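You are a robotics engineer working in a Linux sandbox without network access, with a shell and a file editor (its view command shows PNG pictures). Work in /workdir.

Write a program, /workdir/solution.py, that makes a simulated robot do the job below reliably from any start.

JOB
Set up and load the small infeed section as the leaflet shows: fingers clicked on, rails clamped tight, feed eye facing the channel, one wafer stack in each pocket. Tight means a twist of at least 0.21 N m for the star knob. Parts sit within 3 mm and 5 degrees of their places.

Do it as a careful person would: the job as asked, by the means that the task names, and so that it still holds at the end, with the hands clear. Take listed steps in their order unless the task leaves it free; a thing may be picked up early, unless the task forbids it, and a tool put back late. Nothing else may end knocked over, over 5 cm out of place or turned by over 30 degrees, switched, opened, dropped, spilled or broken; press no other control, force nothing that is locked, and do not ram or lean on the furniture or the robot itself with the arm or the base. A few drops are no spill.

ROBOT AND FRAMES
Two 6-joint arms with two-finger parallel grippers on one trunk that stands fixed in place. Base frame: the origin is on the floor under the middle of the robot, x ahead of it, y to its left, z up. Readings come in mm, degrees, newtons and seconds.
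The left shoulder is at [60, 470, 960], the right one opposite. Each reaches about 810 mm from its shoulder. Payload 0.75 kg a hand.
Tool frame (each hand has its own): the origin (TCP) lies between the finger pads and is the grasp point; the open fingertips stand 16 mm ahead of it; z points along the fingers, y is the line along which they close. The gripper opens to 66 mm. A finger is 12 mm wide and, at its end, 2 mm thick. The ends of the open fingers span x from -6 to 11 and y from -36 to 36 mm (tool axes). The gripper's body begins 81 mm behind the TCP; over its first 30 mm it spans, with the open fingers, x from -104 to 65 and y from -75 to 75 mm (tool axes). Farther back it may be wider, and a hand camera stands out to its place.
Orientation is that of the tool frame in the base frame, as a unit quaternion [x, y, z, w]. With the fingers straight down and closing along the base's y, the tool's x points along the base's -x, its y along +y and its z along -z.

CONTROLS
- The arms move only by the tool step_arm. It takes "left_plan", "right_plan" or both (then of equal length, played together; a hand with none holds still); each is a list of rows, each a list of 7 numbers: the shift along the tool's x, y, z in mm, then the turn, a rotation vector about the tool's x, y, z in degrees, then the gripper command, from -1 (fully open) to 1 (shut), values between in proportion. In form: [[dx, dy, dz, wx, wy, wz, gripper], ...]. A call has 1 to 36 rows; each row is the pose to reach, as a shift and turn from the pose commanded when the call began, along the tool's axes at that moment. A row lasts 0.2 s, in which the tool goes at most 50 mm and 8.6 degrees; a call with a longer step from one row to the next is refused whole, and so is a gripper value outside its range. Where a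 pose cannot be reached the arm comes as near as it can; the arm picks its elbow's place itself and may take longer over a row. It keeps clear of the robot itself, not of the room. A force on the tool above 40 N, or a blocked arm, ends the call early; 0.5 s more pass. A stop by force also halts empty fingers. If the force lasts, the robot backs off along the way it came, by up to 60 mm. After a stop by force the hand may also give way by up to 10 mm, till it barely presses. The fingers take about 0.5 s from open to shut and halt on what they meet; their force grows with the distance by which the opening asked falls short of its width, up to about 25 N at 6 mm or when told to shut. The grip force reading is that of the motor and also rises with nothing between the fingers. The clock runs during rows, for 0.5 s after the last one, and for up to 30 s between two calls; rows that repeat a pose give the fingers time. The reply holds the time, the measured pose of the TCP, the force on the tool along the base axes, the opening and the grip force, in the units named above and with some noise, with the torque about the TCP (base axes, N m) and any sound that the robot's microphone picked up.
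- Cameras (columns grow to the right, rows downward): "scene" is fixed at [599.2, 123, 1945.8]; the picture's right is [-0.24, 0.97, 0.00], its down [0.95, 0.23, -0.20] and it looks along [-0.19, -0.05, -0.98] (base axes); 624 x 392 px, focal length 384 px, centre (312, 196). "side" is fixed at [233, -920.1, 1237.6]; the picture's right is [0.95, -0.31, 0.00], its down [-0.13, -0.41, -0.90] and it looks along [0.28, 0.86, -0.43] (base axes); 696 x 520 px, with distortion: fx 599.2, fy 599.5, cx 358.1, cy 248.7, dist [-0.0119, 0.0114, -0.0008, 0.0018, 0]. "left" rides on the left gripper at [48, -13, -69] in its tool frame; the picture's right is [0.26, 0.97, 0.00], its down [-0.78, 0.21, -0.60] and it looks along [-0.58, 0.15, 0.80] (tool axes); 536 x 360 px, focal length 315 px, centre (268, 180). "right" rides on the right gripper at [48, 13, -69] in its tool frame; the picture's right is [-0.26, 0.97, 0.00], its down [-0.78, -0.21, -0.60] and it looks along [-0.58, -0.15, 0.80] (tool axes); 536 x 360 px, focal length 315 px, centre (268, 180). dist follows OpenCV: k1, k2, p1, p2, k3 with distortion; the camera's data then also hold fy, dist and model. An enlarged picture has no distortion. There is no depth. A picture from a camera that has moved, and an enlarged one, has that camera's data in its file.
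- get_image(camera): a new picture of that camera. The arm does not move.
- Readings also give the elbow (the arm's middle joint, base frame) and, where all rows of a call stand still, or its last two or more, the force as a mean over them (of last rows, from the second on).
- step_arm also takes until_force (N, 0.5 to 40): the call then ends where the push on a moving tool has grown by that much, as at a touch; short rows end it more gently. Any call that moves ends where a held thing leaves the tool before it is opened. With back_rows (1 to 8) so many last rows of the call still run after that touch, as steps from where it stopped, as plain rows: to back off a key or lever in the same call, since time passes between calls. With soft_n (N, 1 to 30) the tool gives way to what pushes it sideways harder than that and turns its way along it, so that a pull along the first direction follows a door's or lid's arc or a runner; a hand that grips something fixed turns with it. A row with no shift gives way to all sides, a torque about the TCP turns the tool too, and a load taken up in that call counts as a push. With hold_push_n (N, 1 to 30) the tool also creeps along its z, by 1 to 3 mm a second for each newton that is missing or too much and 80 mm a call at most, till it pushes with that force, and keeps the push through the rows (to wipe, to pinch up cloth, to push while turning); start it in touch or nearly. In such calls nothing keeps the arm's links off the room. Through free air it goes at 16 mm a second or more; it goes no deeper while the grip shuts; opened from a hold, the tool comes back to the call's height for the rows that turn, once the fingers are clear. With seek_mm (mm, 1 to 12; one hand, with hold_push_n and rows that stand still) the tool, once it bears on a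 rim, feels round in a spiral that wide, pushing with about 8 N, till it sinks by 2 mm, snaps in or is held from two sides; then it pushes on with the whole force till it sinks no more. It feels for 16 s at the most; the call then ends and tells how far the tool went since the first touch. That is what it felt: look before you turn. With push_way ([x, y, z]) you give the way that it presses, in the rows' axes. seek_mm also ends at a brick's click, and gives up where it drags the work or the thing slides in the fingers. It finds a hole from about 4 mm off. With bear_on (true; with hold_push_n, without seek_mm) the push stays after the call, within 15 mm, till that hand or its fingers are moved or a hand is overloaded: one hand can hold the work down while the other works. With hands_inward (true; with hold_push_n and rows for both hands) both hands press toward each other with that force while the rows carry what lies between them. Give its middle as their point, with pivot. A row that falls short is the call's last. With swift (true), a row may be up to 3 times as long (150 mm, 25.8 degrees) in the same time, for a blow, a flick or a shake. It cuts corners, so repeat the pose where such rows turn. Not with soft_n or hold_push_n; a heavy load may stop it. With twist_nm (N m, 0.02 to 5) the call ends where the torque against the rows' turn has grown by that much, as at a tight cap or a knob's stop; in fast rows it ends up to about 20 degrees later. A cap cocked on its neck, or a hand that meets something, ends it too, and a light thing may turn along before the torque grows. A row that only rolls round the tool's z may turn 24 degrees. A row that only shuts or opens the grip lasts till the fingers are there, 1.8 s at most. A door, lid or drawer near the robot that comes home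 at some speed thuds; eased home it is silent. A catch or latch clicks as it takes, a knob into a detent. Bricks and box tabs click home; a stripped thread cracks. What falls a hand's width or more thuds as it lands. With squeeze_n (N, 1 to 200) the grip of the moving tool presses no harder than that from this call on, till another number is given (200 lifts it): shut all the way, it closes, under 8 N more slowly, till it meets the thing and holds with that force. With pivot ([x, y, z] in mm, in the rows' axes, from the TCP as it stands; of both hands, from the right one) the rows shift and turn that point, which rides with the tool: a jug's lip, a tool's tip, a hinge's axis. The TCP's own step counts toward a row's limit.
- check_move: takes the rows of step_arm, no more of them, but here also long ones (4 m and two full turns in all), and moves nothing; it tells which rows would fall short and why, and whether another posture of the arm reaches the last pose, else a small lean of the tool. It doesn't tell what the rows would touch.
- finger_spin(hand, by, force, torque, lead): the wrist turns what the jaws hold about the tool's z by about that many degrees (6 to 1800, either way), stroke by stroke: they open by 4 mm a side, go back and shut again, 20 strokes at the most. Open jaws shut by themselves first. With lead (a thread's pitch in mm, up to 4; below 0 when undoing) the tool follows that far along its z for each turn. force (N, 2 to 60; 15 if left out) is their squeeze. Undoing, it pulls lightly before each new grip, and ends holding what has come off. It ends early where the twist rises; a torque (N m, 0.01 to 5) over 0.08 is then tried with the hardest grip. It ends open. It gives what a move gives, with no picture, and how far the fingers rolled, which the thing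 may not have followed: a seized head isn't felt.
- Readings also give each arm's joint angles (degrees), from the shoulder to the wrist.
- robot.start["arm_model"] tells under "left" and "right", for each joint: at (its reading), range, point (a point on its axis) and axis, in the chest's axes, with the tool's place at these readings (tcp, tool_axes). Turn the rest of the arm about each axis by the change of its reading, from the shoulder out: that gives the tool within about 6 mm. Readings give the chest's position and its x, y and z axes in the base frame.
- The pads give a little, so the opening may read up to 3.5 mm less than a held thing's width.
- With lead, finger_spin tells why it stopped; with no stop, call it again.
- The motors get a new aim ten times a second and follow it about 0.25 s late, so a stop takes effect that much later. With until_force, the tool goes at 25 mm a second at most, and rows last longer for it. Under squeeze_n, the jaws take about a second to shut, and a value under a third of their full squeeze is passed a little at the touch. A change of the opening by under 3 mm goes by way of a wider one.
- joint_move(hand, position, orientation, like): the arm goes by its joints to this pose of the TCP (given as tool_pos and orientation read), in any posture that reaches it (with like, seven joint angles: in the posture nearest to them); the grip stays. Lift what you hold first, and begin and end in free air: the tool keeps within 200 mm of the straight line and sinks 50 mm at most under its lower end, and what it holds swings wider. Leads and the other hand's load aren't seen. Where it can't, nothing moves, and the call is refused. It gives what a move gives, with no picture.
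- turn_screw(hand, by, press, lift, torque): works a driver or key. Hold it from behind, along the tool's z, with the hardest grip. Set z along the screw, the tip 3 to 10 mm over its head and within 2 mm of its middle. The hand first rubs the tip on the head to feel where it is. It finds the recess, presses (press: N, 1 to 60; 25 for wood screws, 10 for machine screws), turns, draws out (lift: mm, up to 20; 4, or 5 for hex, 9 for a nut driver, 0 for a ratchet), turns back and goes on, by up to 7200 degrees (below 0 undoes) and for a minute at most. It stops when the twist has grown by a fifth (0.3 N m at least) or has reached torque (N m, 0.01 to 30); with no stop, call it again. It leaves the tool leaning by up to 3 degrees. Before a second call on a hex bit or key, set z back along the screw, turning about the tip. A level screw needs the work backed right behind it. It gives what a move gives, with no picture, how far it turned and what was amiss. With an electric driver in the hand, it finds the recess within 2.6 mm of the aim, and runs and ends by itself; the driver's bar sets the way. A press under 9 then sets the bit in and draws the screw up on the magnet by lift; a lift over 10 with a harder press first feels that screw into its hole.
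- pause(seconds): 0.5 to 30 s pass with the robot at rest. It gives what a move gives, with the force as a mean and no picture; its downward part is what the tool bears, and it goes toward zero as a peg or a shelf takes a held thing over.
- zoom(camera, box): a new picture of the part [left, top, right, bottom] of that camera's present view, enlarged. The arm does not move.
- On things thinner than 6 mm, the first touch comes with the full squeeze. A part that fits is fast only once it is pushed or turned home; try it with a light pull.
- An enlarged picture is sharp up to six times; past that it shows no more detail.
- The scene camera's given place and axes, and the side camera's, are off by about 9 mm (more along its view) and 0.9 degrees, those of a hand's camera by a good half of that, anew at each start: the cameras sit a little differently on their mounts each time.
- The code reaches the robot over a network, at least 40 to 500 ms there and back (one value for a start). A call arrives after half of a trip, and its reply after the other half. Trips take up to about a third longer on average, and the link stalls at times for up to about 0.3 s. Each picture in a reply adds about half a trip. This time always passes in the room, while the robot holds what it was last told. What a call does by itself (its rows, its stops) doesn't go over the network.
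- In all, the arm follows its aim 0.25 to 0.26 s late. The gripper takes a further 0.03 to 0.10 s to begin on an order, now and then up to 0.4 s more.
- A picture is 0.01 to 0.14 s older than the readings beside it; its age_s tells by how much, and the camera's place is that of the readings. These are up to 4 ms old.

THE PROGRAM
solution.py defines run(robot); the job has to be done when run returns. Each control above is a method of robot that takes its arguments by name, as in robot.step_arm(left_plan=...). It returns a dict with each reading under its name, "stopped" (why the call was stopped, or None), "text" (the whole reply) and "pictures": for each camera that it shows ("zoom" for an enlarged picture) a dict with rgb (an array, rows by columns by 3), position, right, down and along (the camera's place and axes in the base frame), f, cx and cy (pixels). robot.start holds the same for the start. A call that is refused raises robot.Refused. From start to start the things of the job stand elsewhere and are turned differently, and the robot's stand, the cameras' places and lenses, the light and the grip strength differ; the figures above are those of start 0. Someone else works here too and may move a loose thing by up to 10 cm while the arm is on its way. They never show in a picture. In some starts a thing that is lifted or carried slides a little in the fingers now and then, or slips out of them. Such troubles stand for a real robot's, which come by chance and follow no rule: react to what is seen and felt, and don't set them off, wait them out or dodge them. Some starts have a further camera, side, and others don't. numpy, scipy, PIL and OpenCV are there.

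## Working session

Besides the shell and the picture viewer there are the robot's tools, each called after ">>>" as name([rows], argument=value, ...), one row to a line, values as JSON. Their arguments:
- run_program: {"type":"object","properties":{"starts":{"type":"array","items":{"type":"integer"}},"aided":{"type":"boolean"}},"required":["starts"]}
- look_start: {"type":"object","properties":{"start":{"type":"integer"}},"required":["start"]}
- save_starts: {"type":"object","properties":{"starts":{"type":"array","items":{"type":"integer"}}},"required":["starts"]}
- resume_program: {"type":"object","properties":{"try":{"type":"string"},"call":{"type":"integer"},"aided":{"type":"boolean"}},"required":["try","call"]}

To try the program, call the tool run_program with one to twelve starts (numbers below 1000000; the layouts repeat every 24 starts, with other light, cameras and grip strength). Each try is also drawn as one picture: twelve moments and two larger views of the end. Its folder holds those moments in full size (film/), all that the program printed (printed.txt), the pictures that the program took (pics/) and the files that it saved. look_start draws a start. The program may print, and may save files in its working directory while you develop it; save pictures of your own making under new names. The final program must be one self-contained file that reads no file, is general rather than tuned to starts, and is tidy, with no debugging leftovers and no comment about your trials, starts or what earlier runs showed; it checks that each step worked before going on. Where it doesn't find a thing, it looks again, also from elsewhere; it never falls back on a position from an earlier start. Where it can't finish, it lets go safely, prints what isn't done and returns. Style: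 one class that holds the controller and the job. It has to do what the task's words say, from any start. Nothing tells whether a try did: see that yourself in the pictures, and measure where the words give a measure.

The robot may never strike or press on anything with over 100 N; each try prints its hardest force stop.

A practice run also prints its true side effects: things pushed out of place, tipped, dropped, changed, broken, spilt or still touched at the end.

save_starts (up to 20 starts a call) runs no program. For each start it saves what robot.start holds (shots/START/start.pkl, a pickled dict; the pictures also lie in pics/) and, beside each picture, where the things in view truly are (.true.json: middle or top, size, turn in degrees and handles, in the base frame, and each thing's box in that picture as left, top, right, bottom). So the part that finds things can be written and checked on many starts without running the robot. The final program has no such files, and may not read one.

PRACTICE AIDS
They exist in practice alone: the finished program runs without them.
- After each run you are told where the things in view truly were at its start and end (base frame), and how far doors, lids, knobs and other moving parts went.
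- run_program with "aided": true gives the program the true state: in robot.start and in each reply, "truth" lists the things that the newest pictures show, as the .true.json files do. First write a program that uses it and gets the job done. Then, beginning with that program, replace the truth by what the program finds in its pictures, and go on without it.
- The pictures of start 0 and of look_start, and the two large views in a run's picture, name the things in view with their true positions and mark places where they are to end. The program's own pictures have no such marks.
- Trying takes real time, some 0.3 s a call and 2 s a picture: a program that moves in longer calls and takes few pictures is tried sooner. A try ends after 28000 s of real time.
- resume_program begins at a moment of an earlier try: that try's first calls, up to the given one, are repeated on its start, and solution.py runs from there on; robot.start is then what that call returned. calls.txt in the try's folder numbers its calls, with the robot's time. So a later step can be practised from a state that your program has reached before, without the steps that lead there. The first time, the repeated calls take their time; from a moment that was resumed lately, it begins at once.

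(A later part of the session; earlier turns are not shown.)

```bash
cd /workdir && cat mk.sh && wc -l src/* dev/*.py | tail -70
```

```text
#!/bin/bash
# usage: mk.sh [dev files...]  -> solution.py
cd /workdir
cat src/a_geometry.py src/b_arm.py src/b2_parts.py src/c_vision.py src/cc_finding.py src/cd_planning.py src/d*.py src/e*.py "$@" > solution.py 2>/dev/null
python -c "compile(open('solution.py').read(),'s','exec')"
   180 src/a_geometry.py
   138 src/b2_parts.py
   113 src/b_arm.py
   188 src/c_vision.py
   162 src/cc_finding.py
   115 src/cd_planning.py
   298 src/d_control.py
   188 src/e1_survey.py
   100 src/e2_choosing.py
   240 src/e3_handling.py
   128 src/e4_job.py
    36 dev/base0.py
    37 dev/bed0.py
    39 dev/bundle.py
    31 dev/bundle2.py
    54 dev/debug.py
    41 dev/e1.py
    28 dev/e2.py
     6 dev/ed.py
    86 dev/kin.py
     8 dev/load.py
    66 dev/log.py
    11 dev/r.py
    35 dev/r_rails.py
    20 dev/rough.py
    24 dev/t1.py
    26 dev/t10.py
    10 dev/t11.py
    21 dev/t12.py
    11 dev/t13.py
    13 dev/t14.py
    11 dev/t15.py
    26 dev/t16.py
     5 dev/t17.py
    20 dev/t18.py
     9 dev/t19.py
    17 dev/t2.py
    21 dev/t20.py
    12 dev/t21.py
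    11 dev/t22.py
    12 dev/t23.py
    10 dev/t24.py
    28 dev/t25.py
     8 dev/t26.py
    42 dev/t27.py
    15 dev/t28.py
     9 dev/t29.py
    47 dev/t3.py
     7 dev/t30.py
     6 dev/t31.py
    16 dev/t4.py
    37 dev/t5.py
    15 dev/t6.py
    13 dev/t7.py
     5 dev/t8.py
    28 dev/t9.py
    53 dev/x1.py
    16 dev/x2.py
    18 dev/x3.py
  2970 total
```

```bash
cd /workdir && cat src/a_geometry.py src/b_arm.py src/b2_parts.py
```

```text
"""Sets up and loads the small infeed section with two soft arms and their hand cameras.

Lengths are in mm and angles in degrees. A pose is a 4 x 4 matrix; a small change of a pose is a
6-vector (shift, rotation vector) in that pose's own axes.
"""
import copy
import itertools
import re
from types import SimpleNamespace

import cv2
import numpy as np
from scipy.optimize import linear_sum_assignment
from scipy.spatial import ConvexHull
from scipy.spatial.transform import Rotation

RAD = np.pi / 180
UP = np.array([0.0, 0.0, 1.0])


# ---------------------------------------------------------------------------- poses

def unit(v):
    return v / np.maximum(np.linalg.norm(v, axis=-1, keepdims=True), 1e-9)


def wrap(angle, period=360.0):
    return (angle + period / 2) % period - period / 2


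def shift(x=0.0, y=0.0, z=0.0):
    pose = np.eye(4)
    pose[:3, 3] = x, y, z
    return pose


def turn(axis, angle):
    i, j = {"x": (1, 2), "y": (2, 0), "z": (0, 1)}[axis]
    pose = np.eye(4)
    pose[i, i] = pose[j, j] = np.cos(angle * RAD)
    pose[j, i] = np.sin(angle * RAD)
    pose[i, j] = -pose[j, i]
    return pose


def pose_of(position, axes):
    pose = shift(*position)
    pose[:3, :3] = axes[:3, :3]
    return pose


def lifted(pose, height):
    return shift(z=height - pose[2, 3]) @ pose


def inverse(pose):
    return pose_of(-pose[:3, :3].T @ pose[:3, 3], pose.T)


def apply(pose, points):
    return np.asarray(points, float) @ pose[:3, :3].T + pose[:3, 3]


def nudge(change):
    """The pose that a 6-vector stands for."""
    change = np.asarray(change, float)
    return pose_of(change[:3], cv2.Rodrigues(change[3:] * RAD)[0])


def between(start, end):
    """The 6-vector that leads from one pose to another."""
    step = inverse(start) @ end
    return np.r_[step[:3, 3], Rotation.from_matrix(step[:3, :3]).as_rotvec() / RAD]


def distance(start, end):
    """How far apart two poses are, with a degree counted as 4 mm."""
    move = between(start, end)
    return max(np.linalg.norm(move[:3]), 4 * np.linalg.norm(move[3:]))


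def adjoint(pose):
    """Maps a small change in the axes of `pose` to the same change in its parent's axes."""
    matrix = np.zeros((6, 6))
    matrix[:3, :3] = matrix[3:, 3:] = pose[:3, :3]
    matrix[:3, 3:] = np.cross(pose[:3, 3], pose[:3, :3].T).T * RAD
    return matrix


def spread(mm, degrees, about=None):
    """Covariance of a pose; `about` is the frame, seen from that pose, in which it is given."""
    cov = np.diag(np.r_[np.broadcast_to(mm, 3), np.broadcast_to(degrees, 3)] ** 2.0)
    return cov if about is None else adjoint(about) @ cov @ adjoint(about).T


def heading(vector):
    return np.arctan2(vector[1], vector[0]) / RAD


def angle_between(a, b):
    return np.arccos(np.clip(unit(a) @ unit(b), -1, 1)) / RAD


def is_near(pose, others):
    return any(np.linalg.norm(between(pose, other)) < 60 for other in others)


def nearest(poses, pose):
    """That one of the poses which is turned most like this one."""
    return max(poses, key=lambda other: (other[:3, :3] * pose[:3, :3]).sum())


# ---------------------------------------------------------------------------- shapes

def box(x, y, z):
    """Corners of a box; each side is a (low, high) pair or a half length."""
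    spans = [(-side, side) if np.isscalar(side) else side for side in (x, y, z)]
    return np.array(list(itertools.product(*spans)), float)


def ring(radius, z, centre=(0, 0), count=24):
    angles = np.arange(count) * 2 * np.pi / count
    return np.c_[centre[0] + radius * np.cos(angles), centre[1] + radius * np.sin(angles), np.full(count, z)]


def drum(radius, low, high, centre=(0, 0), count=24):
    return np.r_[ring(radius, low, centre, count), ring(radius, high, centre, count)]


def solid(corners, bevel=0.0, creases=True, drawn=True, rough=0.2):
    """A convex body, true to about `rough` mm.

    An edge is a row: both ends, both faces' normals, its bevel, and 1 if it shows as a crease.
    """
    hull = ConvexHull(corners)
    edges = []
    for face, others in enumerate(hull.neighbors if drawn else []):
        for corner, other in enumerate(others):
            normals = hull.equations[[face, other], :3]
            fold = angle_between(*normals)
            if other > face and fold > 1:
                ends = corners[np.delete(hull.simplices[face], corner)]
                edges.append(np.r_[ends.ravel(), normals.ravel(), bevel, creases and fold > 40])
    return SimpleNamespace(edges=np.reshape(edges, (-1, 14)), corners=[corners], rough=rough,
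                           planes=[np.unique(hull.equations.round(5), axis=0)])


def outline(points, normal, closed=True):
    """A line that shows on a face with this normal."""
    pairs = zip(points, np.roll(points, -1, 0) if closed else points[1:])
    edges = np.array([np.r_[a, b, normal, normal, 0, 1] for a, b in pairs])
    return SimpleNamespace(edges=edges, corners=[], planes=[], rough=0.2)


def rectangle(x, y, z):
    return box(x, y, (z, z))[[0, 2, 6, 4]]


def joined(*shapes):
    return SimpleNamespace(edges=np.concatenate([s.edges for s in shapes]), rough=max(s.rough for s in shapes),
                           corners=[c for s in shapes for c in s.corners],
                           planes=[p for s in shapes for p in s.planes])


def placed(shape, pose):
    edges, axes = shape.edges.copy(), pose[:3, :3]
    edges[:, :12] = (edges[:, :12].reshape(-1, 3) @ axes.T).reshape(-1, 12)
    edges[:, :6] += np.tile(pose[:3, 3], 2)
    return SimpleNamespace(edges=edges, corners=[apply(pose, c) for c in shape.corners], rough=shape.rough,
                           planes=[p @ inverse(pose) for p in shape.planes])


def skin(bodies, step):
    """Points about `step` apart along the edges of convex bodies, given by their corners."""
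    edges = np.concatenate([solid(corners).edges for corners in bodies])
    points = np.concatenate([edges[:, :3], edges[:, 3:6], *(
        np.linspace(e[:3], e[3:6], int(np.linalg.norm(e[3:6] - e[:3]) / step) + 2) for e in edges)])
    return points[np.unique(np.rint(points / (0.35 * step)), axis=0, return_index=True)[1]]


# ---------------------------------------------------------------------------- the arms

HANDS = {"left": -1, "right": 1}
JOINT_LIMITS = np.array([[-170, -98, 20, -168, 8, -164], [170, 69, 172, 168, 123, 164]])
JOINT_AXES = "zyyzyz"
LINKS = [shift(), shift(), shift(59.55, 0, 300), shift(z=300), shift(), shift(z=199.7)]
LINK_MASSES = [(0.0, (0, 0, 0)), (0.8, (10, 0, 200)), (0.32, (0, 0, 105)), (0.42, (0, 0, -50)), (0.12, (0, 0, 47)),
               (0.75, (-15, 0, -110))]
CAMERA_MOUNTS = {"left": nudge([47.9, -12.6, -69.4, -31.17, -23.99, 72.40]),
                 "right": nudge([47.6, 12.5, -70.1, -25.70, -33.37, 100.77])}
# Likely size of an arm's errors: its joints' zeros, their flex for each N m, the tool's pose, the camera's pose.
ERROR_SIZES = np.r_[1.2, 1.2, 1.2, 3, 3, 3, 0.01, 0.04, 0.1, 0.4, 0.5, 0.3, [1.2] * 3, [0.6] * 3, 3, 3, 6, [0.4] * 3]
PAD = np.array([3.0, 0.0, 8.0])  # the point between the jaws at which they hold best
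GIVE = np.array([0.3, 0.27, 0.22, 2.0, 0.8, 2.0])  # degrees by which each joint yields to 1 N m


def shoulder(hand):
    return np.array([60.0, -470.0 * HANDS[hand], 960.0])


def link_frames(hand, joints):
    """The frame of each link; the last one is the tool's."""
    frames = [shift(*shoulder(hand))]
    for link, axis, angle in zip(LINKS, JOINT_AXES, joints):
        frames.append(frames[-1] @ link @ turn(axis, angle * (HANDS[hand] if axis == "z" else 1)))
    return frames[1:]


def tool_pose(hand, joints):
    return link_frames(hand, joints)[-1]


def joints_for(hand, pose):
    """Joint angles, elbow up, for a tool pose or an array of them. Beyond reach, the arm points there stretched."""
    x, y, z = (pose[..., :3, 3] - LINKS[5][2, 3] * pose[..., :3, 2] - shoulder(hand)).T
    upper, fore, crank = np.linalg.norm(LINKS[2][:3, 3]), LINKS[3][2, 3], np.arctan2(*LINKS[2][[0, 2], 3])
    bend = np.arccos(np.clip((x * x + y * y + z * z - upper ** 2 - fore ** 2) / (2 * upper * fore), -1, 0.993))
    lean = np.arctan2(np.hypot(x, y), z) - np.arctan2(fore * np.sin(bend), upper + fore * np.cos(bend))
    swing, pitch = np.arctan2(y, x), lean + bend
    east, north, up = (pose[..., k, :3].T for k in range(3))
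    out, side = np.cos(swing) * east + np.sin(swing) * north, np.cos(swing) * north - np.sin(swing) * east
    front, along = np.cos(pitch) * out - np.sin(pitch) * up, np.sin(pitch) * out + np.cos(pitch) * up
    return np.array([HANDS[hand] * swing, lean - crank, bend + crank, HANDS[hand] * np.arctan2(side[2], front[2]),
                     np.arccos(np.clip(along[2], -1, 1)), HANDS[hand] * np.arctan2(along[1], -along[0])]).T / RAD


def joint_room(joints):
    """How far the joints are from their nearest limit."""
    return np.minimum(joints - JOINT_LIMITS[0], JOINT_LIMITS[1] - joints).min(-1)


def shakiness(joints):
    """From 0 to 1: near full stretch, the elbow comes to rest a little differently after each move."""
    return np.clip((52 - joints[..., 2]) / 32, 0, 1) ** 2


def joint_lines(hand, frames):
    axes = [HANDS[hand] * frame[:3, 2] if axis == "z" else frame[:3, 1] for frame, axis in zip(frames, JOINT_AXES)]
    return np.array([frame[:3, 3] for frame in frames]), np.array(axes)


def joint_rates(hand, joints):
    """The tool's shift and turn, in base axes, for one degree of each joint."""
    frames = link_frames(hand, joints)
    origins, axes = joint_lines(hand, frames)
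    return np.r_[np.cross(axes, frames[-1][:3, 3] - origins).T * RAD, axes.T]


def weight_torques(hand, joints):
    frames = link_frames(hand, joints)
    origins, axes = joint_lines(hand, frames)
    masses = np.array([mass for mass, _ in LINK_MASSES])[:, None]
    moments = masses * [apply(frame, middle) for frame, (_, middle) in zip(frames, LINK_MASSES)]
    levers = np.cumsum(moments[::-1], 0)[::-1] - np.cumsum(masses[::-1], 0)[::-1] * origins
    return (axes * np.cross(levers, -9.81e-3 * UP)).sum(1)


def dead_band(hand, joints):
    """A joint rests anywhere in a band round its command: the band's middle (the sag) and its half width."""
    torques = weight_torques(hand, joints)
    return (torques * [0, 0.184, 0.1, 0.7, 0.33, 0],
            np.array([0.13, 0.5 + 0.085 * abs(torques[1]), 0.37, 0.17, 0.24, 0.17]))


def jaw_lines(opening):
    """The jaws' edges that the hand's own camera sees, in the tool frame."""
    lines = ([[-17, 4.25, -28], [-1.5, -0.05, 14.9], [8.2, 0.07, 15.15]], [[8.2, 1.8, 15.15], [16.95, 20.55, -28]],
             [[-7.1, 4.3, -28], [2, 1.85, -2.5], [7.1, 4.3, -28]])
    return joined(*(outline((np.array(line) + [0, opening / 2, 0]) * [1, side, 1], -UP, False)
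                    for line in lines for side in (-1, 1)))


def jaw_bodies(opening):
    blade = np.r_[rectangle((-1.5, 8.2), (0, 1.8), 15.2), rectangle((-17, 18), (4.2, 20.6), -28),
                  rectangle((-29, 21), (7.3, 26), -60)]
    knuckle = drum(10, 5, 27, (17.5, -47), 12)[:, [0, 2, 1]]
    return [(body + [0, opening / 2, 0]) * [1, side, 1] for body in (blade, knuckle) for side in (-1, 1)]


def hand_points(hand, opening):
    """Points all over the hand, in the tool frame, for an opening or an array of them."""
    return (HAND + np.multiply.outer(np.asarray(opening) / 2, np.outer(JAW_SIDES, [0, 1, 0]))) * [1, HANDS[hand], 1]


JAW = np.r_[skin(jaw_bodies(0)[1::2], 9), skin([np.r_[rectangle((-1.5, 8.2), (0, 1.8), 15.2),
                                                      rectangle((-7, 11.6), (1.5, 8.4), 0)]], 5)]
PALM = skin([box((-28, 21), 75, (-96, -72)), box((-36, 16), 36, (-140, -96)), drum(35, -235, -140, count=8),
             apply(CAMERA_MOUNTS["right"], box(11.5, 8, (-17, -1.5))),
             apply(shift(-81, 0, -114.5) @ turn("y", 25), box(23, 22, 14))], 12)
HAND = np.r_[JAW, JAW * [1, -1, 1], PALM]
JAW_SIDES = np.repeat([1, -1, 0], [len(JAW), len(JAW), len(PALM)])


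# ---------------------------------------------------------------------------- the bed and its parts

TABLE = 740.0
DECK = 45.6
PITCH = 78.0
STUDS = [(x, y) for x in (46.5, -46.5) for y in (156.0, -156.0)]
STUD_TOP = 73.6
THREAD = 1.25
KNOB_RISE = 7.9  # a knob that rests on its stud stands so much higher than a tight one
FREE_RUN = 2090.0  # degrees by which it then turns before it comes near the rail
KNOB_OPENING = 42.0
SEATED, TIGHT = 0.22, 0.3  # N m at which a quick and a slow stroke on a knob end
RAIL_LANE = TABLE + 112  # the height at which a rail is carried
NOTCH = 360 / 14  # the jaws fit a knob again after this angle
POST = np.array([86.5, -39.1, 0.0])
PLATFORM = solid(box((-200, 180), 620, (800, 833)))
SHOULDERS = joined(*(solid(box(60, 60, (-130, 30)) + shoulder(hand)) for hand in HANDS))
FLIPS = [shift(), turn("x", 180), turn("y", 180), turn("z", 180)]
LENS = box((10.5, 10.5), 4.5, (2.5, 7.5))[:4]


def peg(x, y, low, high, taper):
    return np.r_[box(x, y, (low, high - 2 * taper)), rectangle(x - taper, y - taper, high)]


def bed_shape():
    """The bed; its origin lies on the table under its middle, and the channel runs along y."""
    pieces = [solid(box(73, 254, (0, 29.7)), creases=False), solid(box(10.9, 14.8, (0, 63.4)) + POST),
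              solid(peg(2.7, 4.95, 63.4, 71.7, 1.15) + POST)]
    pieces += [solid(drum(3.95, DECK - 2, STUD_TOP, stud, 16), creases=False) for stud in STUDS]
    for side in (-1, 1):
        pieces += [solid(box((8.5, 74.9), 259.9, (32.2, DECK)) * [side, 1, 1]),
                   solid(box(73, (252, 259.9), (0, 32.2)) * [1, side, 1])]
        pieces += [solid(box((70, 92.8), (197, 215), (0, 3.5)) * [side, end, 1], creases=False) for end in (-1, 1)]
    for y in PITCH * np.arange(-3, 4):
        pieces += [outline(rectangle(7.5, (y - 13, y + 13), 30.7), UP),
                   solid(peg(2.95, 2.95, 30.7, 38.6, 1.3) + [0, y, 0])]
    return joined(*pieces)


def knob_shape():
    angles = np.array([-1, -0.5, -0.25, 0, 0.25, 0.5, 1]) * np.pi / 7
    radii = np.array([12, 13.7, 14.7, 15.1, 14.7, 13.7, 12])
    lobe = np.r_[np.c_[radii * np.cos(angles), radii * np.sin(angles)], [[0, 0]]]
    lobe = solid(np.array([[*point, z] for point in lobe for z in (2, 13)]), creases=False)
    lobe.edges = lobe.edges[np.minimum(lobe.edges[:, 0], lobe.edges[:, 3]) > 1]
    return joined(*(placed(lobe, turn("z", k * 360 / 7)) for k in range(7)), solid(drum(12.2, 2, 13), drawn=False),
                  solid(drum(9.15, -13, 3), creases=False))


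def grip(at, yaw, tilt, width, cost=0.0, depth=8.0, askew=0.0):
    """A way to hold a part, in its frame: the pads meet at `at`, and the tool leans by `tilt` to point toward `yaw`."""
    pose = shift(*at) @ turn("z", yaw) @ turn("y", 180 - tilt) @ turn("x", askew) @ shift(-PAD[0], 0, -depth)
    return SimpleNamespace(pose=pose, width=width, cost=cost)


def across(length, width, yaw):
    """How far the jaws must open for a rectangle when the tool points toward `yaw`."""
    return length * abs(np.sin(yaw * RAD)) + width * abs(np.cos(yaw * RAD))


def eye_grips():
    """The eye is held by two faces, or across two corners where its post is only just within reach."""
    grips = []
    for yaw in (0, 90, 180, 270, *(side * 34 + 180 + off for side in (-1, 1) for off in range(-15, 16, 3))):
        cost = 0 if yaw % 90 == 0 else 5 + 0.2 * abs(abs(wrap(yaw, 180)) - 34)
        grips += [grip((0, 0, height), yaw, tilt, across(18.8, 27.4, yaw), cost + (depth > 8), depth)
                  for tilt in (*range(-50, 40, 10), *range(40, 71, 3)) for height, depth in ((7, 8), (10, 10))]
    return grips + [grip((0, 0, 0), yaw, tilt, across(18.8, 27.4, yaw), 1)
                    for yaw in (0, 90, 180, 270) for tilt in (-135, -90, -45, 45, 90, 135, 180)]


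def kind_of(name, shape, tint, rests=(), **traits):
    """A kind of part.

    `turns` leave it the same, `looks` leave its outline so, and `rests` are how it may lie if fallen. The
    `rough_grips` only serve to fetch it from an awkward spot. At `clear` mm over its place it touches nothing, and
    down to `seat` it slides freely; it isn't home if it stands `proud` mm too high.
    """
    corners = np.concatenate(shape.corners)
    usual = dict(face=shape, turns=FLIPS[:1], looks=traits.get("turns", FLIPS[:1]), yaws=range(0, 180, 15),
                 rough_grips=[], squeeze=200, clicks=False, proud=2.6)
    return SimpleNamespace(
        name=name, shape=shape, tint=tint, points=skin([corners], 8), radius=np.linalg.norm(corners, axis=1).max(),
        rests=[shift(z=-apply(rest, corners)[:, 2].min()) @ rest for rest in (shift(), *rests)], **{**usual, **traits})


BED = bed_shape()
BED_BULK = joined(solid(box(74.9, 259.9, (0, DECK))), solid(box(10.9, 14.8, (0, 63.4)) + POST))
PARTS_ROOM = solid(box(2000, 2000, (0, TABLE + 52)))  # what the parts may fill as long as they aren't found
LEAFLET_ROOM = solid(np.r_[rectangle((90, 400), 340, 0), rectangle((230, 400), 340, 270)])  # likewise, the leaflet
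LEAFLET = kind_of("leaflet", placed(solid(box(1.5, 210.5, 149), rough=1.5), turn("y", 30)), "pale",
                  yaws=range(-12, 13, 2))
LEAFLET_STAND = solid(np.r_[rectangle((-82, 160), 218, -134), rectangle((74, 82), 218, 136)])
FINGER = kind_of(
    "finger", joined(solid(box(12, 7.5, (-24.4, -12.4)), 0.5), solid(box(5, 7.5, (-12.4, 24.4)), 1.0)), "pale",
    places=[shift(0, PITCH * k, 55.1) @ turn("z", 90) for k in (0, -1, 1, -2, 2, -3, 3)],
    grips=[grip((0, 0, height), yaw, tilt, across(10, 15, yaw), cost, depth) for yaw in (0, 90)
           for tilt in range(-60, 61, 5) for height, depth, cost in ((12, 8, 0), (17, 8, 1), (12, 11.5, 2))],
    rough_grips=[grip((0, 0, height), yaw, tilt, across(10, 15, yaw), 2 + 0.1 * abs(wrap(yaw, 90)), 11.5)
                 for yaw in range(0, 180, 10) for tilt in range(-60, 61, 4) for height in (14, 20)],
    turns=FLIPS[::3], rests=[turn("x", 90), turn("x", -90), turn("y", 100.8), turn("y", -100.8)],
    clear=19, seat=3.5, clicks=True, proud=1.3)
RAIL = kind_of(
    "rail", joined(solid(box(250, 20, 9)), *(outline(ring(4.8, 9, (x, 0)), UP) for x in (-156, 156))), "pale",
    places=[shift(x, 0, DECK + 9) @ turn("z", 90) for x in (46.5, -46.5)],
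    grips=[grip((x, 0, 3.5), yaw, tilt, 40, 2 * abs(askew), askew=askew) for x in (195, 225, 242)
           for yaw in (0, 180) for tilt in range(-30, 61, 5) for askew in (-2.5, 0, 2.5)],
    yaws=np.arange(78, 103, 1.5), face=solid(box(250, 20, (8.8, 9)), creases=False), clear=33, seat=-0.5)
KNOB = kind_of(
    "knob", knob_shape(), "dark", places=[shift(*stud, DECK + 31) for stud in STUDS],
    grips=[grip((0, 0, 7), yaw, tilt, 29.5) for yaw in (90, 270)
           for tilt in (*range(-50, 61, 5), -150, -135, -120, -90, 90, 120, 135, 150, 180)],
    rough_grips=[grip((0, 0, 10), yaw, tilt, 30, 2, 11.5) for yaw in (90, 103, 270, 283) for tilt in range(-60, 61, 3)],
    turns=[turn("z", k * 360 / 7) for k in range(7)], yaws=range(0, 50, 10),
    rests=[turn("y", 180), turn("y", -90), turn("y", -71.5), turn("z", 180) @ turn("y", -90),
           turn("z", 180) @ turn("y", -71.5)], clear=KNOB_RISE + 6.5, seat=KNOB_RISE - 0.5, proud=KNOB_RISE + 2.5)
EYE = kind_of(
    "eye", solid(box(9.25, 13.7, 16.1), 1.0), "blue", places=[shift(*POST[:2], 79.5) @ turn("z", 180)],
    grips=eye_grips(), looks=FLIPS, rests=[turn("x", 90), turn("y", -90)],
    rough_grips=[grip((0, 0, 11), yaw, tilt, across(18.8, 27.4, yaw), 2 + 0.1 * abs(wrap(yaw, 90)), 11)
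                 for yaw in range(0, 360, 10) for tilt in range(-60, 61, 4)],
    clear=13, seat=3.5, clicks=True, proud=1.3)
STACK = kind_of(
    "stack", solid(drum(24, -25.7, 25.7)[:, [2, 0, 1]], creases=False, rough=0.6), "pale",
    places=[shift(0, PITCH * k, DECK + 22.6) @ turn("z", 90) for k in (0.5, -0.5, 1.5, -1.5, 2.5, -2.5)],
    grips=[grip((0, 0, 18), 90, 0, 52, 1, 11),
           *(grip((x, 0, 1), 0, tilt, 48.4, 1 + abs(x) / 8, 11) for tilt in range(-60, 61, 5) for x in (-8, 0, 8))],
    rough_grips=[grip((0, 0, 8), 90, 0, 52),
                 *(grip((0, 0, 19), 90 + yaw, 0, 52 + 0.4 * abs(yaw) + 0.2 * abs(askew), 5, 11, askew)
                   for yaw in (-14, -7, 0, 7, 14) for askew in (-12, 0, 12)),
                 *(grip((x, 0, 3), yaw, tilt, 48.4 + 0.4 * abs(yaw), 3 + abs(yaw) / 5, 11)
                   for x in (-16, 0, 16) for yaw in (-15, 0, 15) for tilt in range(-60, 61, 5))],
    turns=[flip @ turn("x", roll) for flip in FLIPS[::3] for roll in range(0, 360, 6)], rests=[turn("y", 90)],
    looks=FLIPS[::3], squeeze=5, clear=38, seat=0.8)
KINDS = [FINGER, RAIL, KNOB, EYE, STACK]
```

```bash
cd /workdir && cat src/c_vision.py src/cc_finding.py
```

```text
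# ---------------------------------------------------------------------------- fitting shapes to pictures

def view_of(picture):
    """A picture made ready for fitting; `read` is the camera's pose as reported."""
    rgb = np.asarray(picture["rgb"], np.float32)
    tone = cv2.GaussianBlur(np.log(rgb + 25), (0, 0), 1.0)
    du, dv = (cv2.Sobel(tone, -1, a, b, scale=1 / 8) for a, b in ((1, 0), (0, 1)))
    grain = float(np.quantile(np.sqrt((du ** 2 + dv ** 2).sum(-1))[::4, ::4], 0.4))
    axes = np.c_[picture["right"], picture["down"], picture["along"]]
    return SimpleNamespace(rgb=rgb, slope=np.dstack([du, dv]), faint=max(2.5 * grain, 0.008), f=picture["f"],
                           centre=np.array([picture["cx"], picture["cy"]]) - 0.5, size=np.array(rgb.shape[1::-1]),
                           read=pose_of(picture["position"], Rotation.from_matrix(axes).as_matrix()),
                           covered=np.zeros(rgb.shape[:2], np.uint8), maps={})


def pixels(view, points):
    """Pixels of points given in the camera's axes."""
    return view.centre + view.f * points[..., :2] / np.maximum(points[..., 2:], 1.0)


def lookup(image, uv, outside=0):
    """The image's values at the pixels nearest to uv."""
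    u, v = np.rint(np.clip(uv[..., 0], -1, 1e4)).astype(int), np.rint(np.clip(uv[..., 1], -1, 1e4)).astype(int)
    inside = (u >= 0) & (v >= 0) & (u < image.shape[1]) & (v < image.shape[0])
    return np.where(inside, image[v * inside, u * inside], outside)


def hidden(points, eye, bodies):
    """Which points lie behind one of the convex bodies, seen from the eye."""
    result = np.zeros(len(points), bool)
    for planes in bodies:
        start = planes[:, :3] @ eye + planes[:, 3] + 0.15
        rate = (points - eye) @ planes[:, :3].T
        crossing = -start / np.where(abs(rate) < 1e-9, 1e-9, rate)
        enters = np.where(rate <= -1e-9, crossing, 0).max(1)
        leaves = np.where(rate > -1e-9, crossing, 1).min(1)
        result |= enters < np.minimum(leaves, 1)
    return result


def edge_points(view, shape, pose, screens=(), most=400, whole=False):
    """Points on the shape's edges that should show (with `whole`, also outside the picture), in the shape's axes.

    With them come the edges' directions and, for points on the outline, the directions away from the shape.
    """
    eye = inverse(pose)[:3, 3]
    e = shape.edges
    first, second = (((eye - e[:, :3]) * e[:, k:k + 3]).sum(1) > 0 for k in (6, 9))
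    shows = (first != second) | (first & (e[:, 13] > 0))
    e, rim = e[shows], (first != second)[shows]
    length = np.linalg.norm(e[:, 3:6] - e[:, :3], axis=1)
    pieces = np.ceil(length / max(0.2, length.sum() / (3 * most if whole else 8000))).astype(int)
    index = np.repeat(np.arange(len(e)), pieces)
    along = (np.arange(len(index)) - np.repeat(np.cumsum(pieces) - pieces, pieces) + 0.5) / pieces[index]
    step = e[index, 3:6] - e[index, :3]
    points = e[index, :3] + step * along[:, None]
    extent = 10 * (length / pieces)[index]
    if not whole:
        seen = apply(pose, points)
        uv = pixels(view, seen)
        extent = np.linalg.norm(pixels(view, apply(pose, points + step / pieces[index, None])) - uv, axis=1)
        extent *= (seen[:, 2] > 15) & (uv > 3).all(1) & (uv < view.size - 4).all(1) & (lookup(view.covered, uv) == 0)
    extent *= np.minimum(1, 60 / length[index]) ** 0.6
    marks = np.cumsum(extent) // max(2.5, extent.sum() / most)
    chosen = np.flatnonzero(np.diff(marks, prepend=0))
    chosen = chosen[~hidden(points[chosen], eye, [*shape.planes, *(p @ pose for p in screens)])]
    points, index, way = points[chosen], index[chosen], unit(step[chosen])
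    corner = e[index, 6:9] + e[index, 9:12]
    outward = unit(np.cross(way, points - eye))
    outward *= (np.sign((outward * corner).sum(1)) * rim[index])[:, None]
    return points + e[index, 12:13] * (np.where(rim[index, None], outward, unit(corner)) - corner), way, outward


def edge_lines(view, pose, points, way):
    """Pixels and picture normals of edge points, and how each moves along its normal as the pose changes."""
    seen = apply(pose, points)
    uv = pixels(view, seen)
    normal = unit(pixels(view, apply(pose, points + 0.1 * way)) - uv)[:, ::-1] * [1, -1]
    pull = np.c_[normal * view.f, -(normal * (uv - view.centre)).sum(1)] / seen[:, 2:] @ pose[:3, :3]
    return uv, normal, np.c_[pull, np.cross(points, pull) * RAD]


def nearest_edges(view, uv, normal, reach):
    """Distance along each normal to the likeliest edge within reach, and that edge's strength from 0 to 1."""
    steps = np.arange(-int(reach) - 2, int(reach) + 3, dtype=np.float32)
    line = uv[:, None] + steps[:, None] * normal[:, None]
    side = (normal[:, ::-1] * [1, -1])[:, None]
    du = dv = 0
    for offset in (-1.5, 0, 1.5):
        at = (line + offset * side).astype(np.float32)
        du = du + cv2.remap(view.slope[..., :3], at, None, cv2.INTER_LINEAR) / 3
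        dv = dv + cv2.remap(view.slope[..., 3:], at, None, cv2.INTER_LINEAR) / 3
    across = np.linalg.norm(du * normal[:, :1, None] + dv * normal[:, 1:, None], axis=-1)
    askew = np.linalg.norm(du * side[..., :1] + dv * side[..., 1:], axis=-1)
    before, here, after = across[:, :-2], across[:, 1:-1], across[:, 2:]
    peak = (here >= before) & (here > after) & (here > 0.8 * view.faint) & (here > 1.5 * askew[:, 1:-1])
    strength = peak * here / (here + 2 * view.faint) * (lookup(view.covered, line[:, 1:-1], 1) == 0)
    rows, best = np.arange(len(uv)), np.argmax(strength * np.exp(-(steps[1:-1] / reach) ** 2), axis=1)
    bend = (before + after - 2 * here)[rows, best]
    return steps[1:-1][best] + 0.5 * (before - after)[rows, best] / np.minimum(bend, -1e-9), strength[rows, best]


def refine(view, shape, guess, cov, start=None, screens=(), reach=6.0, most=400):
    """Pulls the shape's edges onto those in the picture. Poses are in the camera's axes.

    The result holds the pose, the share of edge points that met an edge, and what the picture alone says
    about changes of that pose (`weight` and `pull`, the two sides of the normal equations).
    """
    pose, prior = guess if start is None else start, np.linalg.inv(cov)
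    fit = SimpleNamespace(pose=pose, support=0.0, count=0, weight=np.zeros((6, 6)), pull=np.zeros(6), strain=0.0)
    for stage, width in enumerate(np.geomspace(max(reach, 2.5), 2.0, 7)):
        if stage % 2 == 0:
            points, way, outward = edge_points(view, shape, pose, screens, most)
        if len(points) < 8:
            return fit
        uv, normal, rates = edge_lines(view, pose, points, way)
        noise = np.hypot(0.5, shape.rough * np.linalg.norm(rates[:, :3], axis=1))
        width = max(width, 2.5 * float(np.median(noise)))
        gap, strength = nearest_edges(view, uv, normal, width)
        gap = np.where(strength > 0, gap, 0)
        drift, change = between(guess, pose), np.zeros(6)
        for _ in range(4):
            miss = gap - rates @ change
            trust = strength / (1 + (miss / np.maximum(noise, width / 4)) ** 2) ** 2 / noise ** 2
            trust *= min(1.0, 40 / len(points))
            weight = rates.T @ (trust[:, None] * rates)
            change = np.linalg.solve(weight + prior, rates.T @ (trust * gap) - prior @ drift)
        pose = pose @ nudge(change)
    miss, drift = gap - rates @ change, between(guess, pose)
    met = (strength > 0) & (abs(miss) < 2 * noise)
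    return SimpleNamespace(pose=pose, support=float(met.mean()), count=len(points), weight=weight,
                           pull=rates.T @ (trust * miss), strain=float(np.sqrt(drift @ prior @ drift)),
                           points=points, way=way, met=met, outward=outward)


def edge_distances(view):
    """For each of eight directions, every pixel's distance to the nearest edge that faces that way."""
    if "edges" not in view.maps:
        du, dv = view.slope[..., :3], view.slope[..., 3:]
        uu, vv, uv = (du * du).sum(-1), (dv * dv).sum(-1), (du * dv).sum(-1)
        facing, size = 0.5 * np.arctan2(2 * uv, uu - vv), np.sqrt(uu + vv) * 100 / view.faint
        thin = cv2.Canny((size * np.cos(facing)).astype(np.int16), (size * np.sin(facing)).astype(np.int16),
                         130, 220, L2gradient=True) > 0
        view.maps["edges"] = np.stack([
            cv2.distanceTransform((~(thin & (abs(wrap(facing / RAD - 22.5 * k, 180)) < 22))).astype(np.uint8),
                                  cv2.DIST_L2, 3) for k in range(8)])
    return view.maps["edges"]


def search(view, shape, guess, cov, screens=(), tries=4, most=400):
    """Looks for the shape anywhere within the spread `cov` round the guess, and refines the best finds."""
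    points, way, _ = edge_points(view, shape, guess, screens, 220)
    if len(points) < 8:
        return refine(view, shape, guess, cov, screens=screens)
    _, normal, rates = edge_lines(view, guess, points, way)
    blur = float(np.median(np.sqrt(((rates @ cov) * rates).sum(1))))
    if blur < 2.5:
        return refine(view, shape, guess, cov, screens=screens, most=most)
    facing = np.rint(np.arctan2(normal[:, 1], normal[:, 0]) / RAD / 22.5).astype(int) % 8
    distances, root = edge_distances(view), np.linalg.cholesky(cov)
    dice = np.random.default_rng(0)

    def spots(draws):
        changes = draws @ root.T
        axes = guess[:3, :3] @ Rotation.from_rotvec(changes[:, 3:] * RAD).as_matrix()
        seen = points.astype(np.float32) @ axes.transpose(0, 2, 1).astype(np.float32)
        return pixels(view, seen + apply(guess, changes[:, :3])[:, None].astype(np.float32))

    draws = 1.15 * dice.standard_normal((2500, 6))
    finest = max(2.5, 0.6 * view.f / float(np.median(apply(guess, points)[:, 2])))
    for width in np.geomspace(max(0.6 * blur, finest), finest, 5):
        uv = spots(draws)
        u, v = (np.clip(np.rint(uv[..., k]), 0, view.size[k] - 1).astype(int) for k in (0, 1))
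        lost = (abs(uv[..., 0] - u) > 1) | (abs(uv[..., 1] - v) > 1) | (view.covered[v, u] > 0)
        score = np.where(lost, 0.3, np.maximum(0, 1 - distances[facing, v, u] / width)).mean(1)
        order = np.argsort(0.002 * (draws ** 2).sum(1) - score)[:300]
        leaders, free = [], np.ones(len(order), bool)
        while free.any() and len(leaders) < 30:
            leaders.append(order[np.argmax(free)])
            free &= abs(uv[order] - uv[leaders[-1]]).mean((1, 2)) > 0.4 * width
        best = draws[leaders]
        steps = dice.standard_normal((1200, 6)) * dice.uniform(0.1, 0.7, (1200, 1)) * width / blur
        draws = np.r_[best, best[(len(best) * dice.random(1200) ** 2).astype(int)] + steps]
    fits = [refine(view, shape, guess, cov, guess @ nudge(root @ draw), screens, 2.4 * finest, most)
            for draw in best[:tries]]
    return max(fits, key=lambda fit: fit.support - 0.003 * fit.strain ** 2)


# ---------------------------------------------------------------------------- finding things in pictures

def ramp(value, low, high):
    return np.clip((value - low) / (high - low), 0, 1)


def silhouette(view, bodies, pose, margin):
    """What these convex bodies, given by their corners, cover in the picture, with `margin` mm round them."""
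    mask = np.zeros(view.size[::-1], np.uint8)
    for corners in bodies:
        seen = apply(pose, corners)
        ahead, behind = seen[seen[:, 2] > 8][:, None], seen[seen[:, 2] <= 8]
        if len(ahead):
            cuts = ahead + (behind - ahead) * (ahead[..., 2:] - 8) / (ahead - behind)[..., 2:]
            hull = cv2.convexHull(pixels(view, np.r_[ahead[:, 0], cuts.reshape(-1, 3)]).astype(np.int32))
            cv2.fillConvexPoly(mask, hull, 1)
            cv2.polylines(mask, [hull], True, 1, int(2 * margin * view.f / np.linalg.norm(seen.mean(0))) + 1)
    return mask


def shown(view, points, bodies=()):
    """Which points, given in base axes, the picture shows."""
    seen = apply(inverse(view.pose), points)
    return ((seen[:, 2] > 20) & (lookup(view.covered, pixels(view, seen), 1) == 0)
            & ~hidden(points, view.pose[:3, 3], bodies))


def tints(view):
    """How pale, dark, blue, red or like the table each pixel is, judged by the table's hue in that camera."""
    if "table" not in view.maps:
        r, g, b = np.moveaxis(np.log(cv2.GaussianBlur(view.rgb, (0, 0), 0.8) + 12) - view.hue, -1, 0)
        table = (abs(r - b) < 0.1) & (abs(b - g) < 0.07) & (g > np.log(75)) & (view.covered == 0)
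        light = g - (np.median(g[table]) if table.mean() > 0.02 else np.log(125))
        grey, red, blue = ramp(r - b, 0.13, 0.28), ramp(r - g, 0.55, 0.8), ramp(b - g, 0.14, 0.26)
        other = 1 - np.maximum(red, blue)
        dark = ramp(-light, 0.3, 0.55) * np.maximum(grey, ramp(-light, 0.6, 0.8)) * other
        pale = np.maximum(grey, ramp(light, 0.4, 0.6)) * (1 - ramp(-light, 0.45, 0.7)) * other
        view.maps.update(pale=pale, dark=dark, blue=1 - other, red=red, table=other * (1 - np.maximum(pale, dark)))
    return view.maps


def fresh_colour(view, kind, things):
    """For each pixel: 1 for the part's colour where no known thing accounts for it, -1 for the bare table."""
    if things is not view.maps.get("things"):
        view.maps.update(things=things, known=silhouette(view, things.corners, inverse(view.pose), 2.0))
    own, table = tints(view)[kind.tint], tints(view)["table"]
    return (own * (1 - view.maps["known"]) - table - 0.4 * (1 - own - table)) * (1 - view.covered)


def rough_bed(view):
    """The bed's middle to a few centimetres, by its yellow carriers and red post."""
    x, y = np.meshgrid(np.arange(200, 900, 2.0), np.arange(-700, 700, 2.0), indexing="ij")

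    def colours(height):
        uv = pixels(view, apply(inverse(view.pose), np.dstack([x, y, np.full_like(x, TABLE + height)])))
        return np.moveaxis(cv2.remap(view.rgb, uv.astype(np.float32), None, cv2.INTER_LINEAR) + 12, -1, 0)

    def patch(image, size, at=(0, 0)):
        return np.roll(cv2.blur(image, (size[1] // 2 | 1, size[0] // 2 | 1)), [-int(a) // 2 for a in at], (0, 1))

    r, g, b = colours(40)
    yellow, blue = np.clip((np.minimum(r, 1.15 * g) - b) / r - 0.2, 0, 0.3), np.clip((b - r) / b - 0.08, 0, 0.15)
    r, g, b = colours(60)
    red = np.clip((r - np.maximum(g, b)) / r - 0.15, 0, 0.3)
    score = (sum(patch(yellow, (16, 26), (0, 78 * k)) for k in range(-3, 4)) + 3 * patch(red, (22, 28), (88, -40))
             - 30 * patch(blue, (150, 520)))
    best = np.argmax(score)
    return shift(x.flat[best], y.flat[best], TABLE)


def grid(middle, half, step):
    """Points that cover a level rectangle."""
    x, y = np.meshgrid(*(np.arange(-(h // step), h // step + 1) * step for h in np.broadcast_to(half, 2)),
                       indexing="ij")
    return np.dstack([x, y, 0 * x]) + middle


def patches(view, kind, fresh, area):
    """Groups of spots, out of a 2 mm grid, over which the picture shows a lump of the part's colour."""
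    uv = pixels(view, apply(inverse(view.pose), area + 0.6 * kind.rests[0][:3, 3]))
    own, width = lookup(fresh, uv).astype(np.float32), int(0.4 * np.ptp(kind.points, axis=0).min()) - 2
    core = cv2.blur(own, (width | 1,) * 2) > 0.55
    core &= cv2.blur(np.maximum(own, 0), (int(1.6 * kind.radius) | 1,) * 2) < 0.5
    count, labels = cv2.connectedComponents(cv2.dilate(core.astype(np.uint8), np.ones((9, 9))))
    groups = []
    for label in range(1, count):
        spots = area[labels == label]
        pieces = np.ceil((np.ptp(spots, axis=0) + 1) / 70)
        cells = ((spots - spots.min(0)) * pieces // (np.ptp(spots, axis=0) + 1)) @ [100, 1, 0]
        groups += [spots[cells == cell] for cell in np.unique(cells)]
    return groups


def outline_scores(view, kind, fresh, spots, stance, slack, screens=()):
    """For a part in this stance at each spot, how well its edges and colour suit the picture, from -1 to 1."""
    middle = spots.mean(0)
    pose = inverse(view.pose) @ shift(*middle) @ stance
    points, way, outward = edge_points(view, kind.face, pose, screens, 70, whole=True)
    if len(points) < 10:
        return np.zeros(len(spots))
    offsets = ((spots - middle) @ view.pose[:3, :3])[:, None].astype(np.float32)
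    inner, outer = flanks(kind, pose, points, outward, 0.8 * slack + 0.5)
    uv, inner, outer = (pixels(view, apply(pose, p).astype(np.float32) + offsets) for p in (points, inner, outer))
    normal = edge_lines(view, pose, points, way)[1]
    facing = np.rint(np.arctan2(normal[:, 1], normal[:, 0]) / RAD / 22.5).astype(int) % 8
    u, v = (np.clip(np.rint(uv[..., k]), 0, view.size[k] - 1).astype(int) for k in (0, 1))
    reach = 1.5 + 1.3 * slack * view.f / np.linalg.norm(pose[:3, 3])
    edges = (np.maximum(0, 1 - edge_distances(view)[facing, v, u] / reach) - 0.3) * (lookup(view.covered, uv, 1) == 0)
    colour = (lookup(fresh, inner).sum(1) - lookup(fresh, outer).sum(1)) / max(2 * inner.shape[1], 50)
    return 0.7 * edges.sum(1) / max(len(points), 45) + 0.5 * colour


def flanks(kind, pose, points, outward, depth):
    """Points just inside and just outside the part's outline."""
    eye = inverse(pose)[:3, 3]
    outer = points + depth * outward
    free = outward.any(1) & ~hidden(2 * outer - eye, eye, kind.face.planes)
    return (points - depth * outward)[free], outer[free]


def likely_poses(sights, kind, spots, fallen=False, slack=2.0):
    """The best place for each stance of a part, best first. A sight is a view, its fresh colour and its screens."""
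    found = []
    for number, rest in enumerate(kind.rests if fallen else kind.rests[:1]):
        for yaw in range(0, 180, 15) if number else kind.yaws:
            stance = turn("z", yaw) @ rest
            scores = sum(outline_scores(view, kind, fresh, spots, stance, slack, screens)
                         for view, fresh, screens in sights)
            found.append((scores.max(), shift(*spots[scores.argmax()]) @ stance))
    return sorted(found, key=lambda find: -find[0])


def judge(view, kind, fresh, fit, screens):
    """Gives a fit its merit: the edges that it meets, less the wrong colours inside and outside its outline."""
    fit.merit = 0.0
    if fit.count:
        points, _, outward = edge_points(view, kind.face, fit.pose, screens)
        inner, outer = (pixels(view, apply(fit.pose, flank)) for flank in flanks(kind, fit.pose, points, outward, 2.5))
        own, hollow, crowded = (marks.sum() / max(len(marks), 1) for marks in (
            lookup(tints(view)[kind.tint], inner), lookup(fresh, inner) < -0.6, lookup(fresh, outer) > 0.5))
        fit.merit = (fit.support - hollow - 0.5 * crowded - max(0, 0.5 - own)) * min(1.0, fit.count / 70)
    return fit


def clashes(part, things):
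    """Whether the part would stand inside one of the things."""
    points = apply(part.pose, 0.7 * part.kind.points)
    return any((points @ planes[:, :3].T + planes[:, 3] < 0).all(1).mean() > 0.1 for planes in things.planes)


def turn_eye(view, part, things):
    """The eye's box looks alike in four ways; this takes the one that best suits where red was seen and not seen."""
    poses = [part.pose @ flip for flip in FLIPS]
    for k, pose in enumerate(poses):
        points = apply(pose, LENS)
        plain = shown(view, points, things.planes) * ramp(unit(view.pose[:3, 3] - points) @ pose[:3, 0], 0.15, 0.35)
        red = lookup(tints(view)["red"], pixels(view, apply(inverse(view.pose), points)))
        part.votes[k] += (plain * (2 * red - 0.6)).mean()
    best = np.argmax(part.votes + [(0.05 if part.fallen else 9) * pose[2, 2] for pose in poses])
    part.pose, part.votes = poses[best], part.votes[np.arange(4) ^ best]
```

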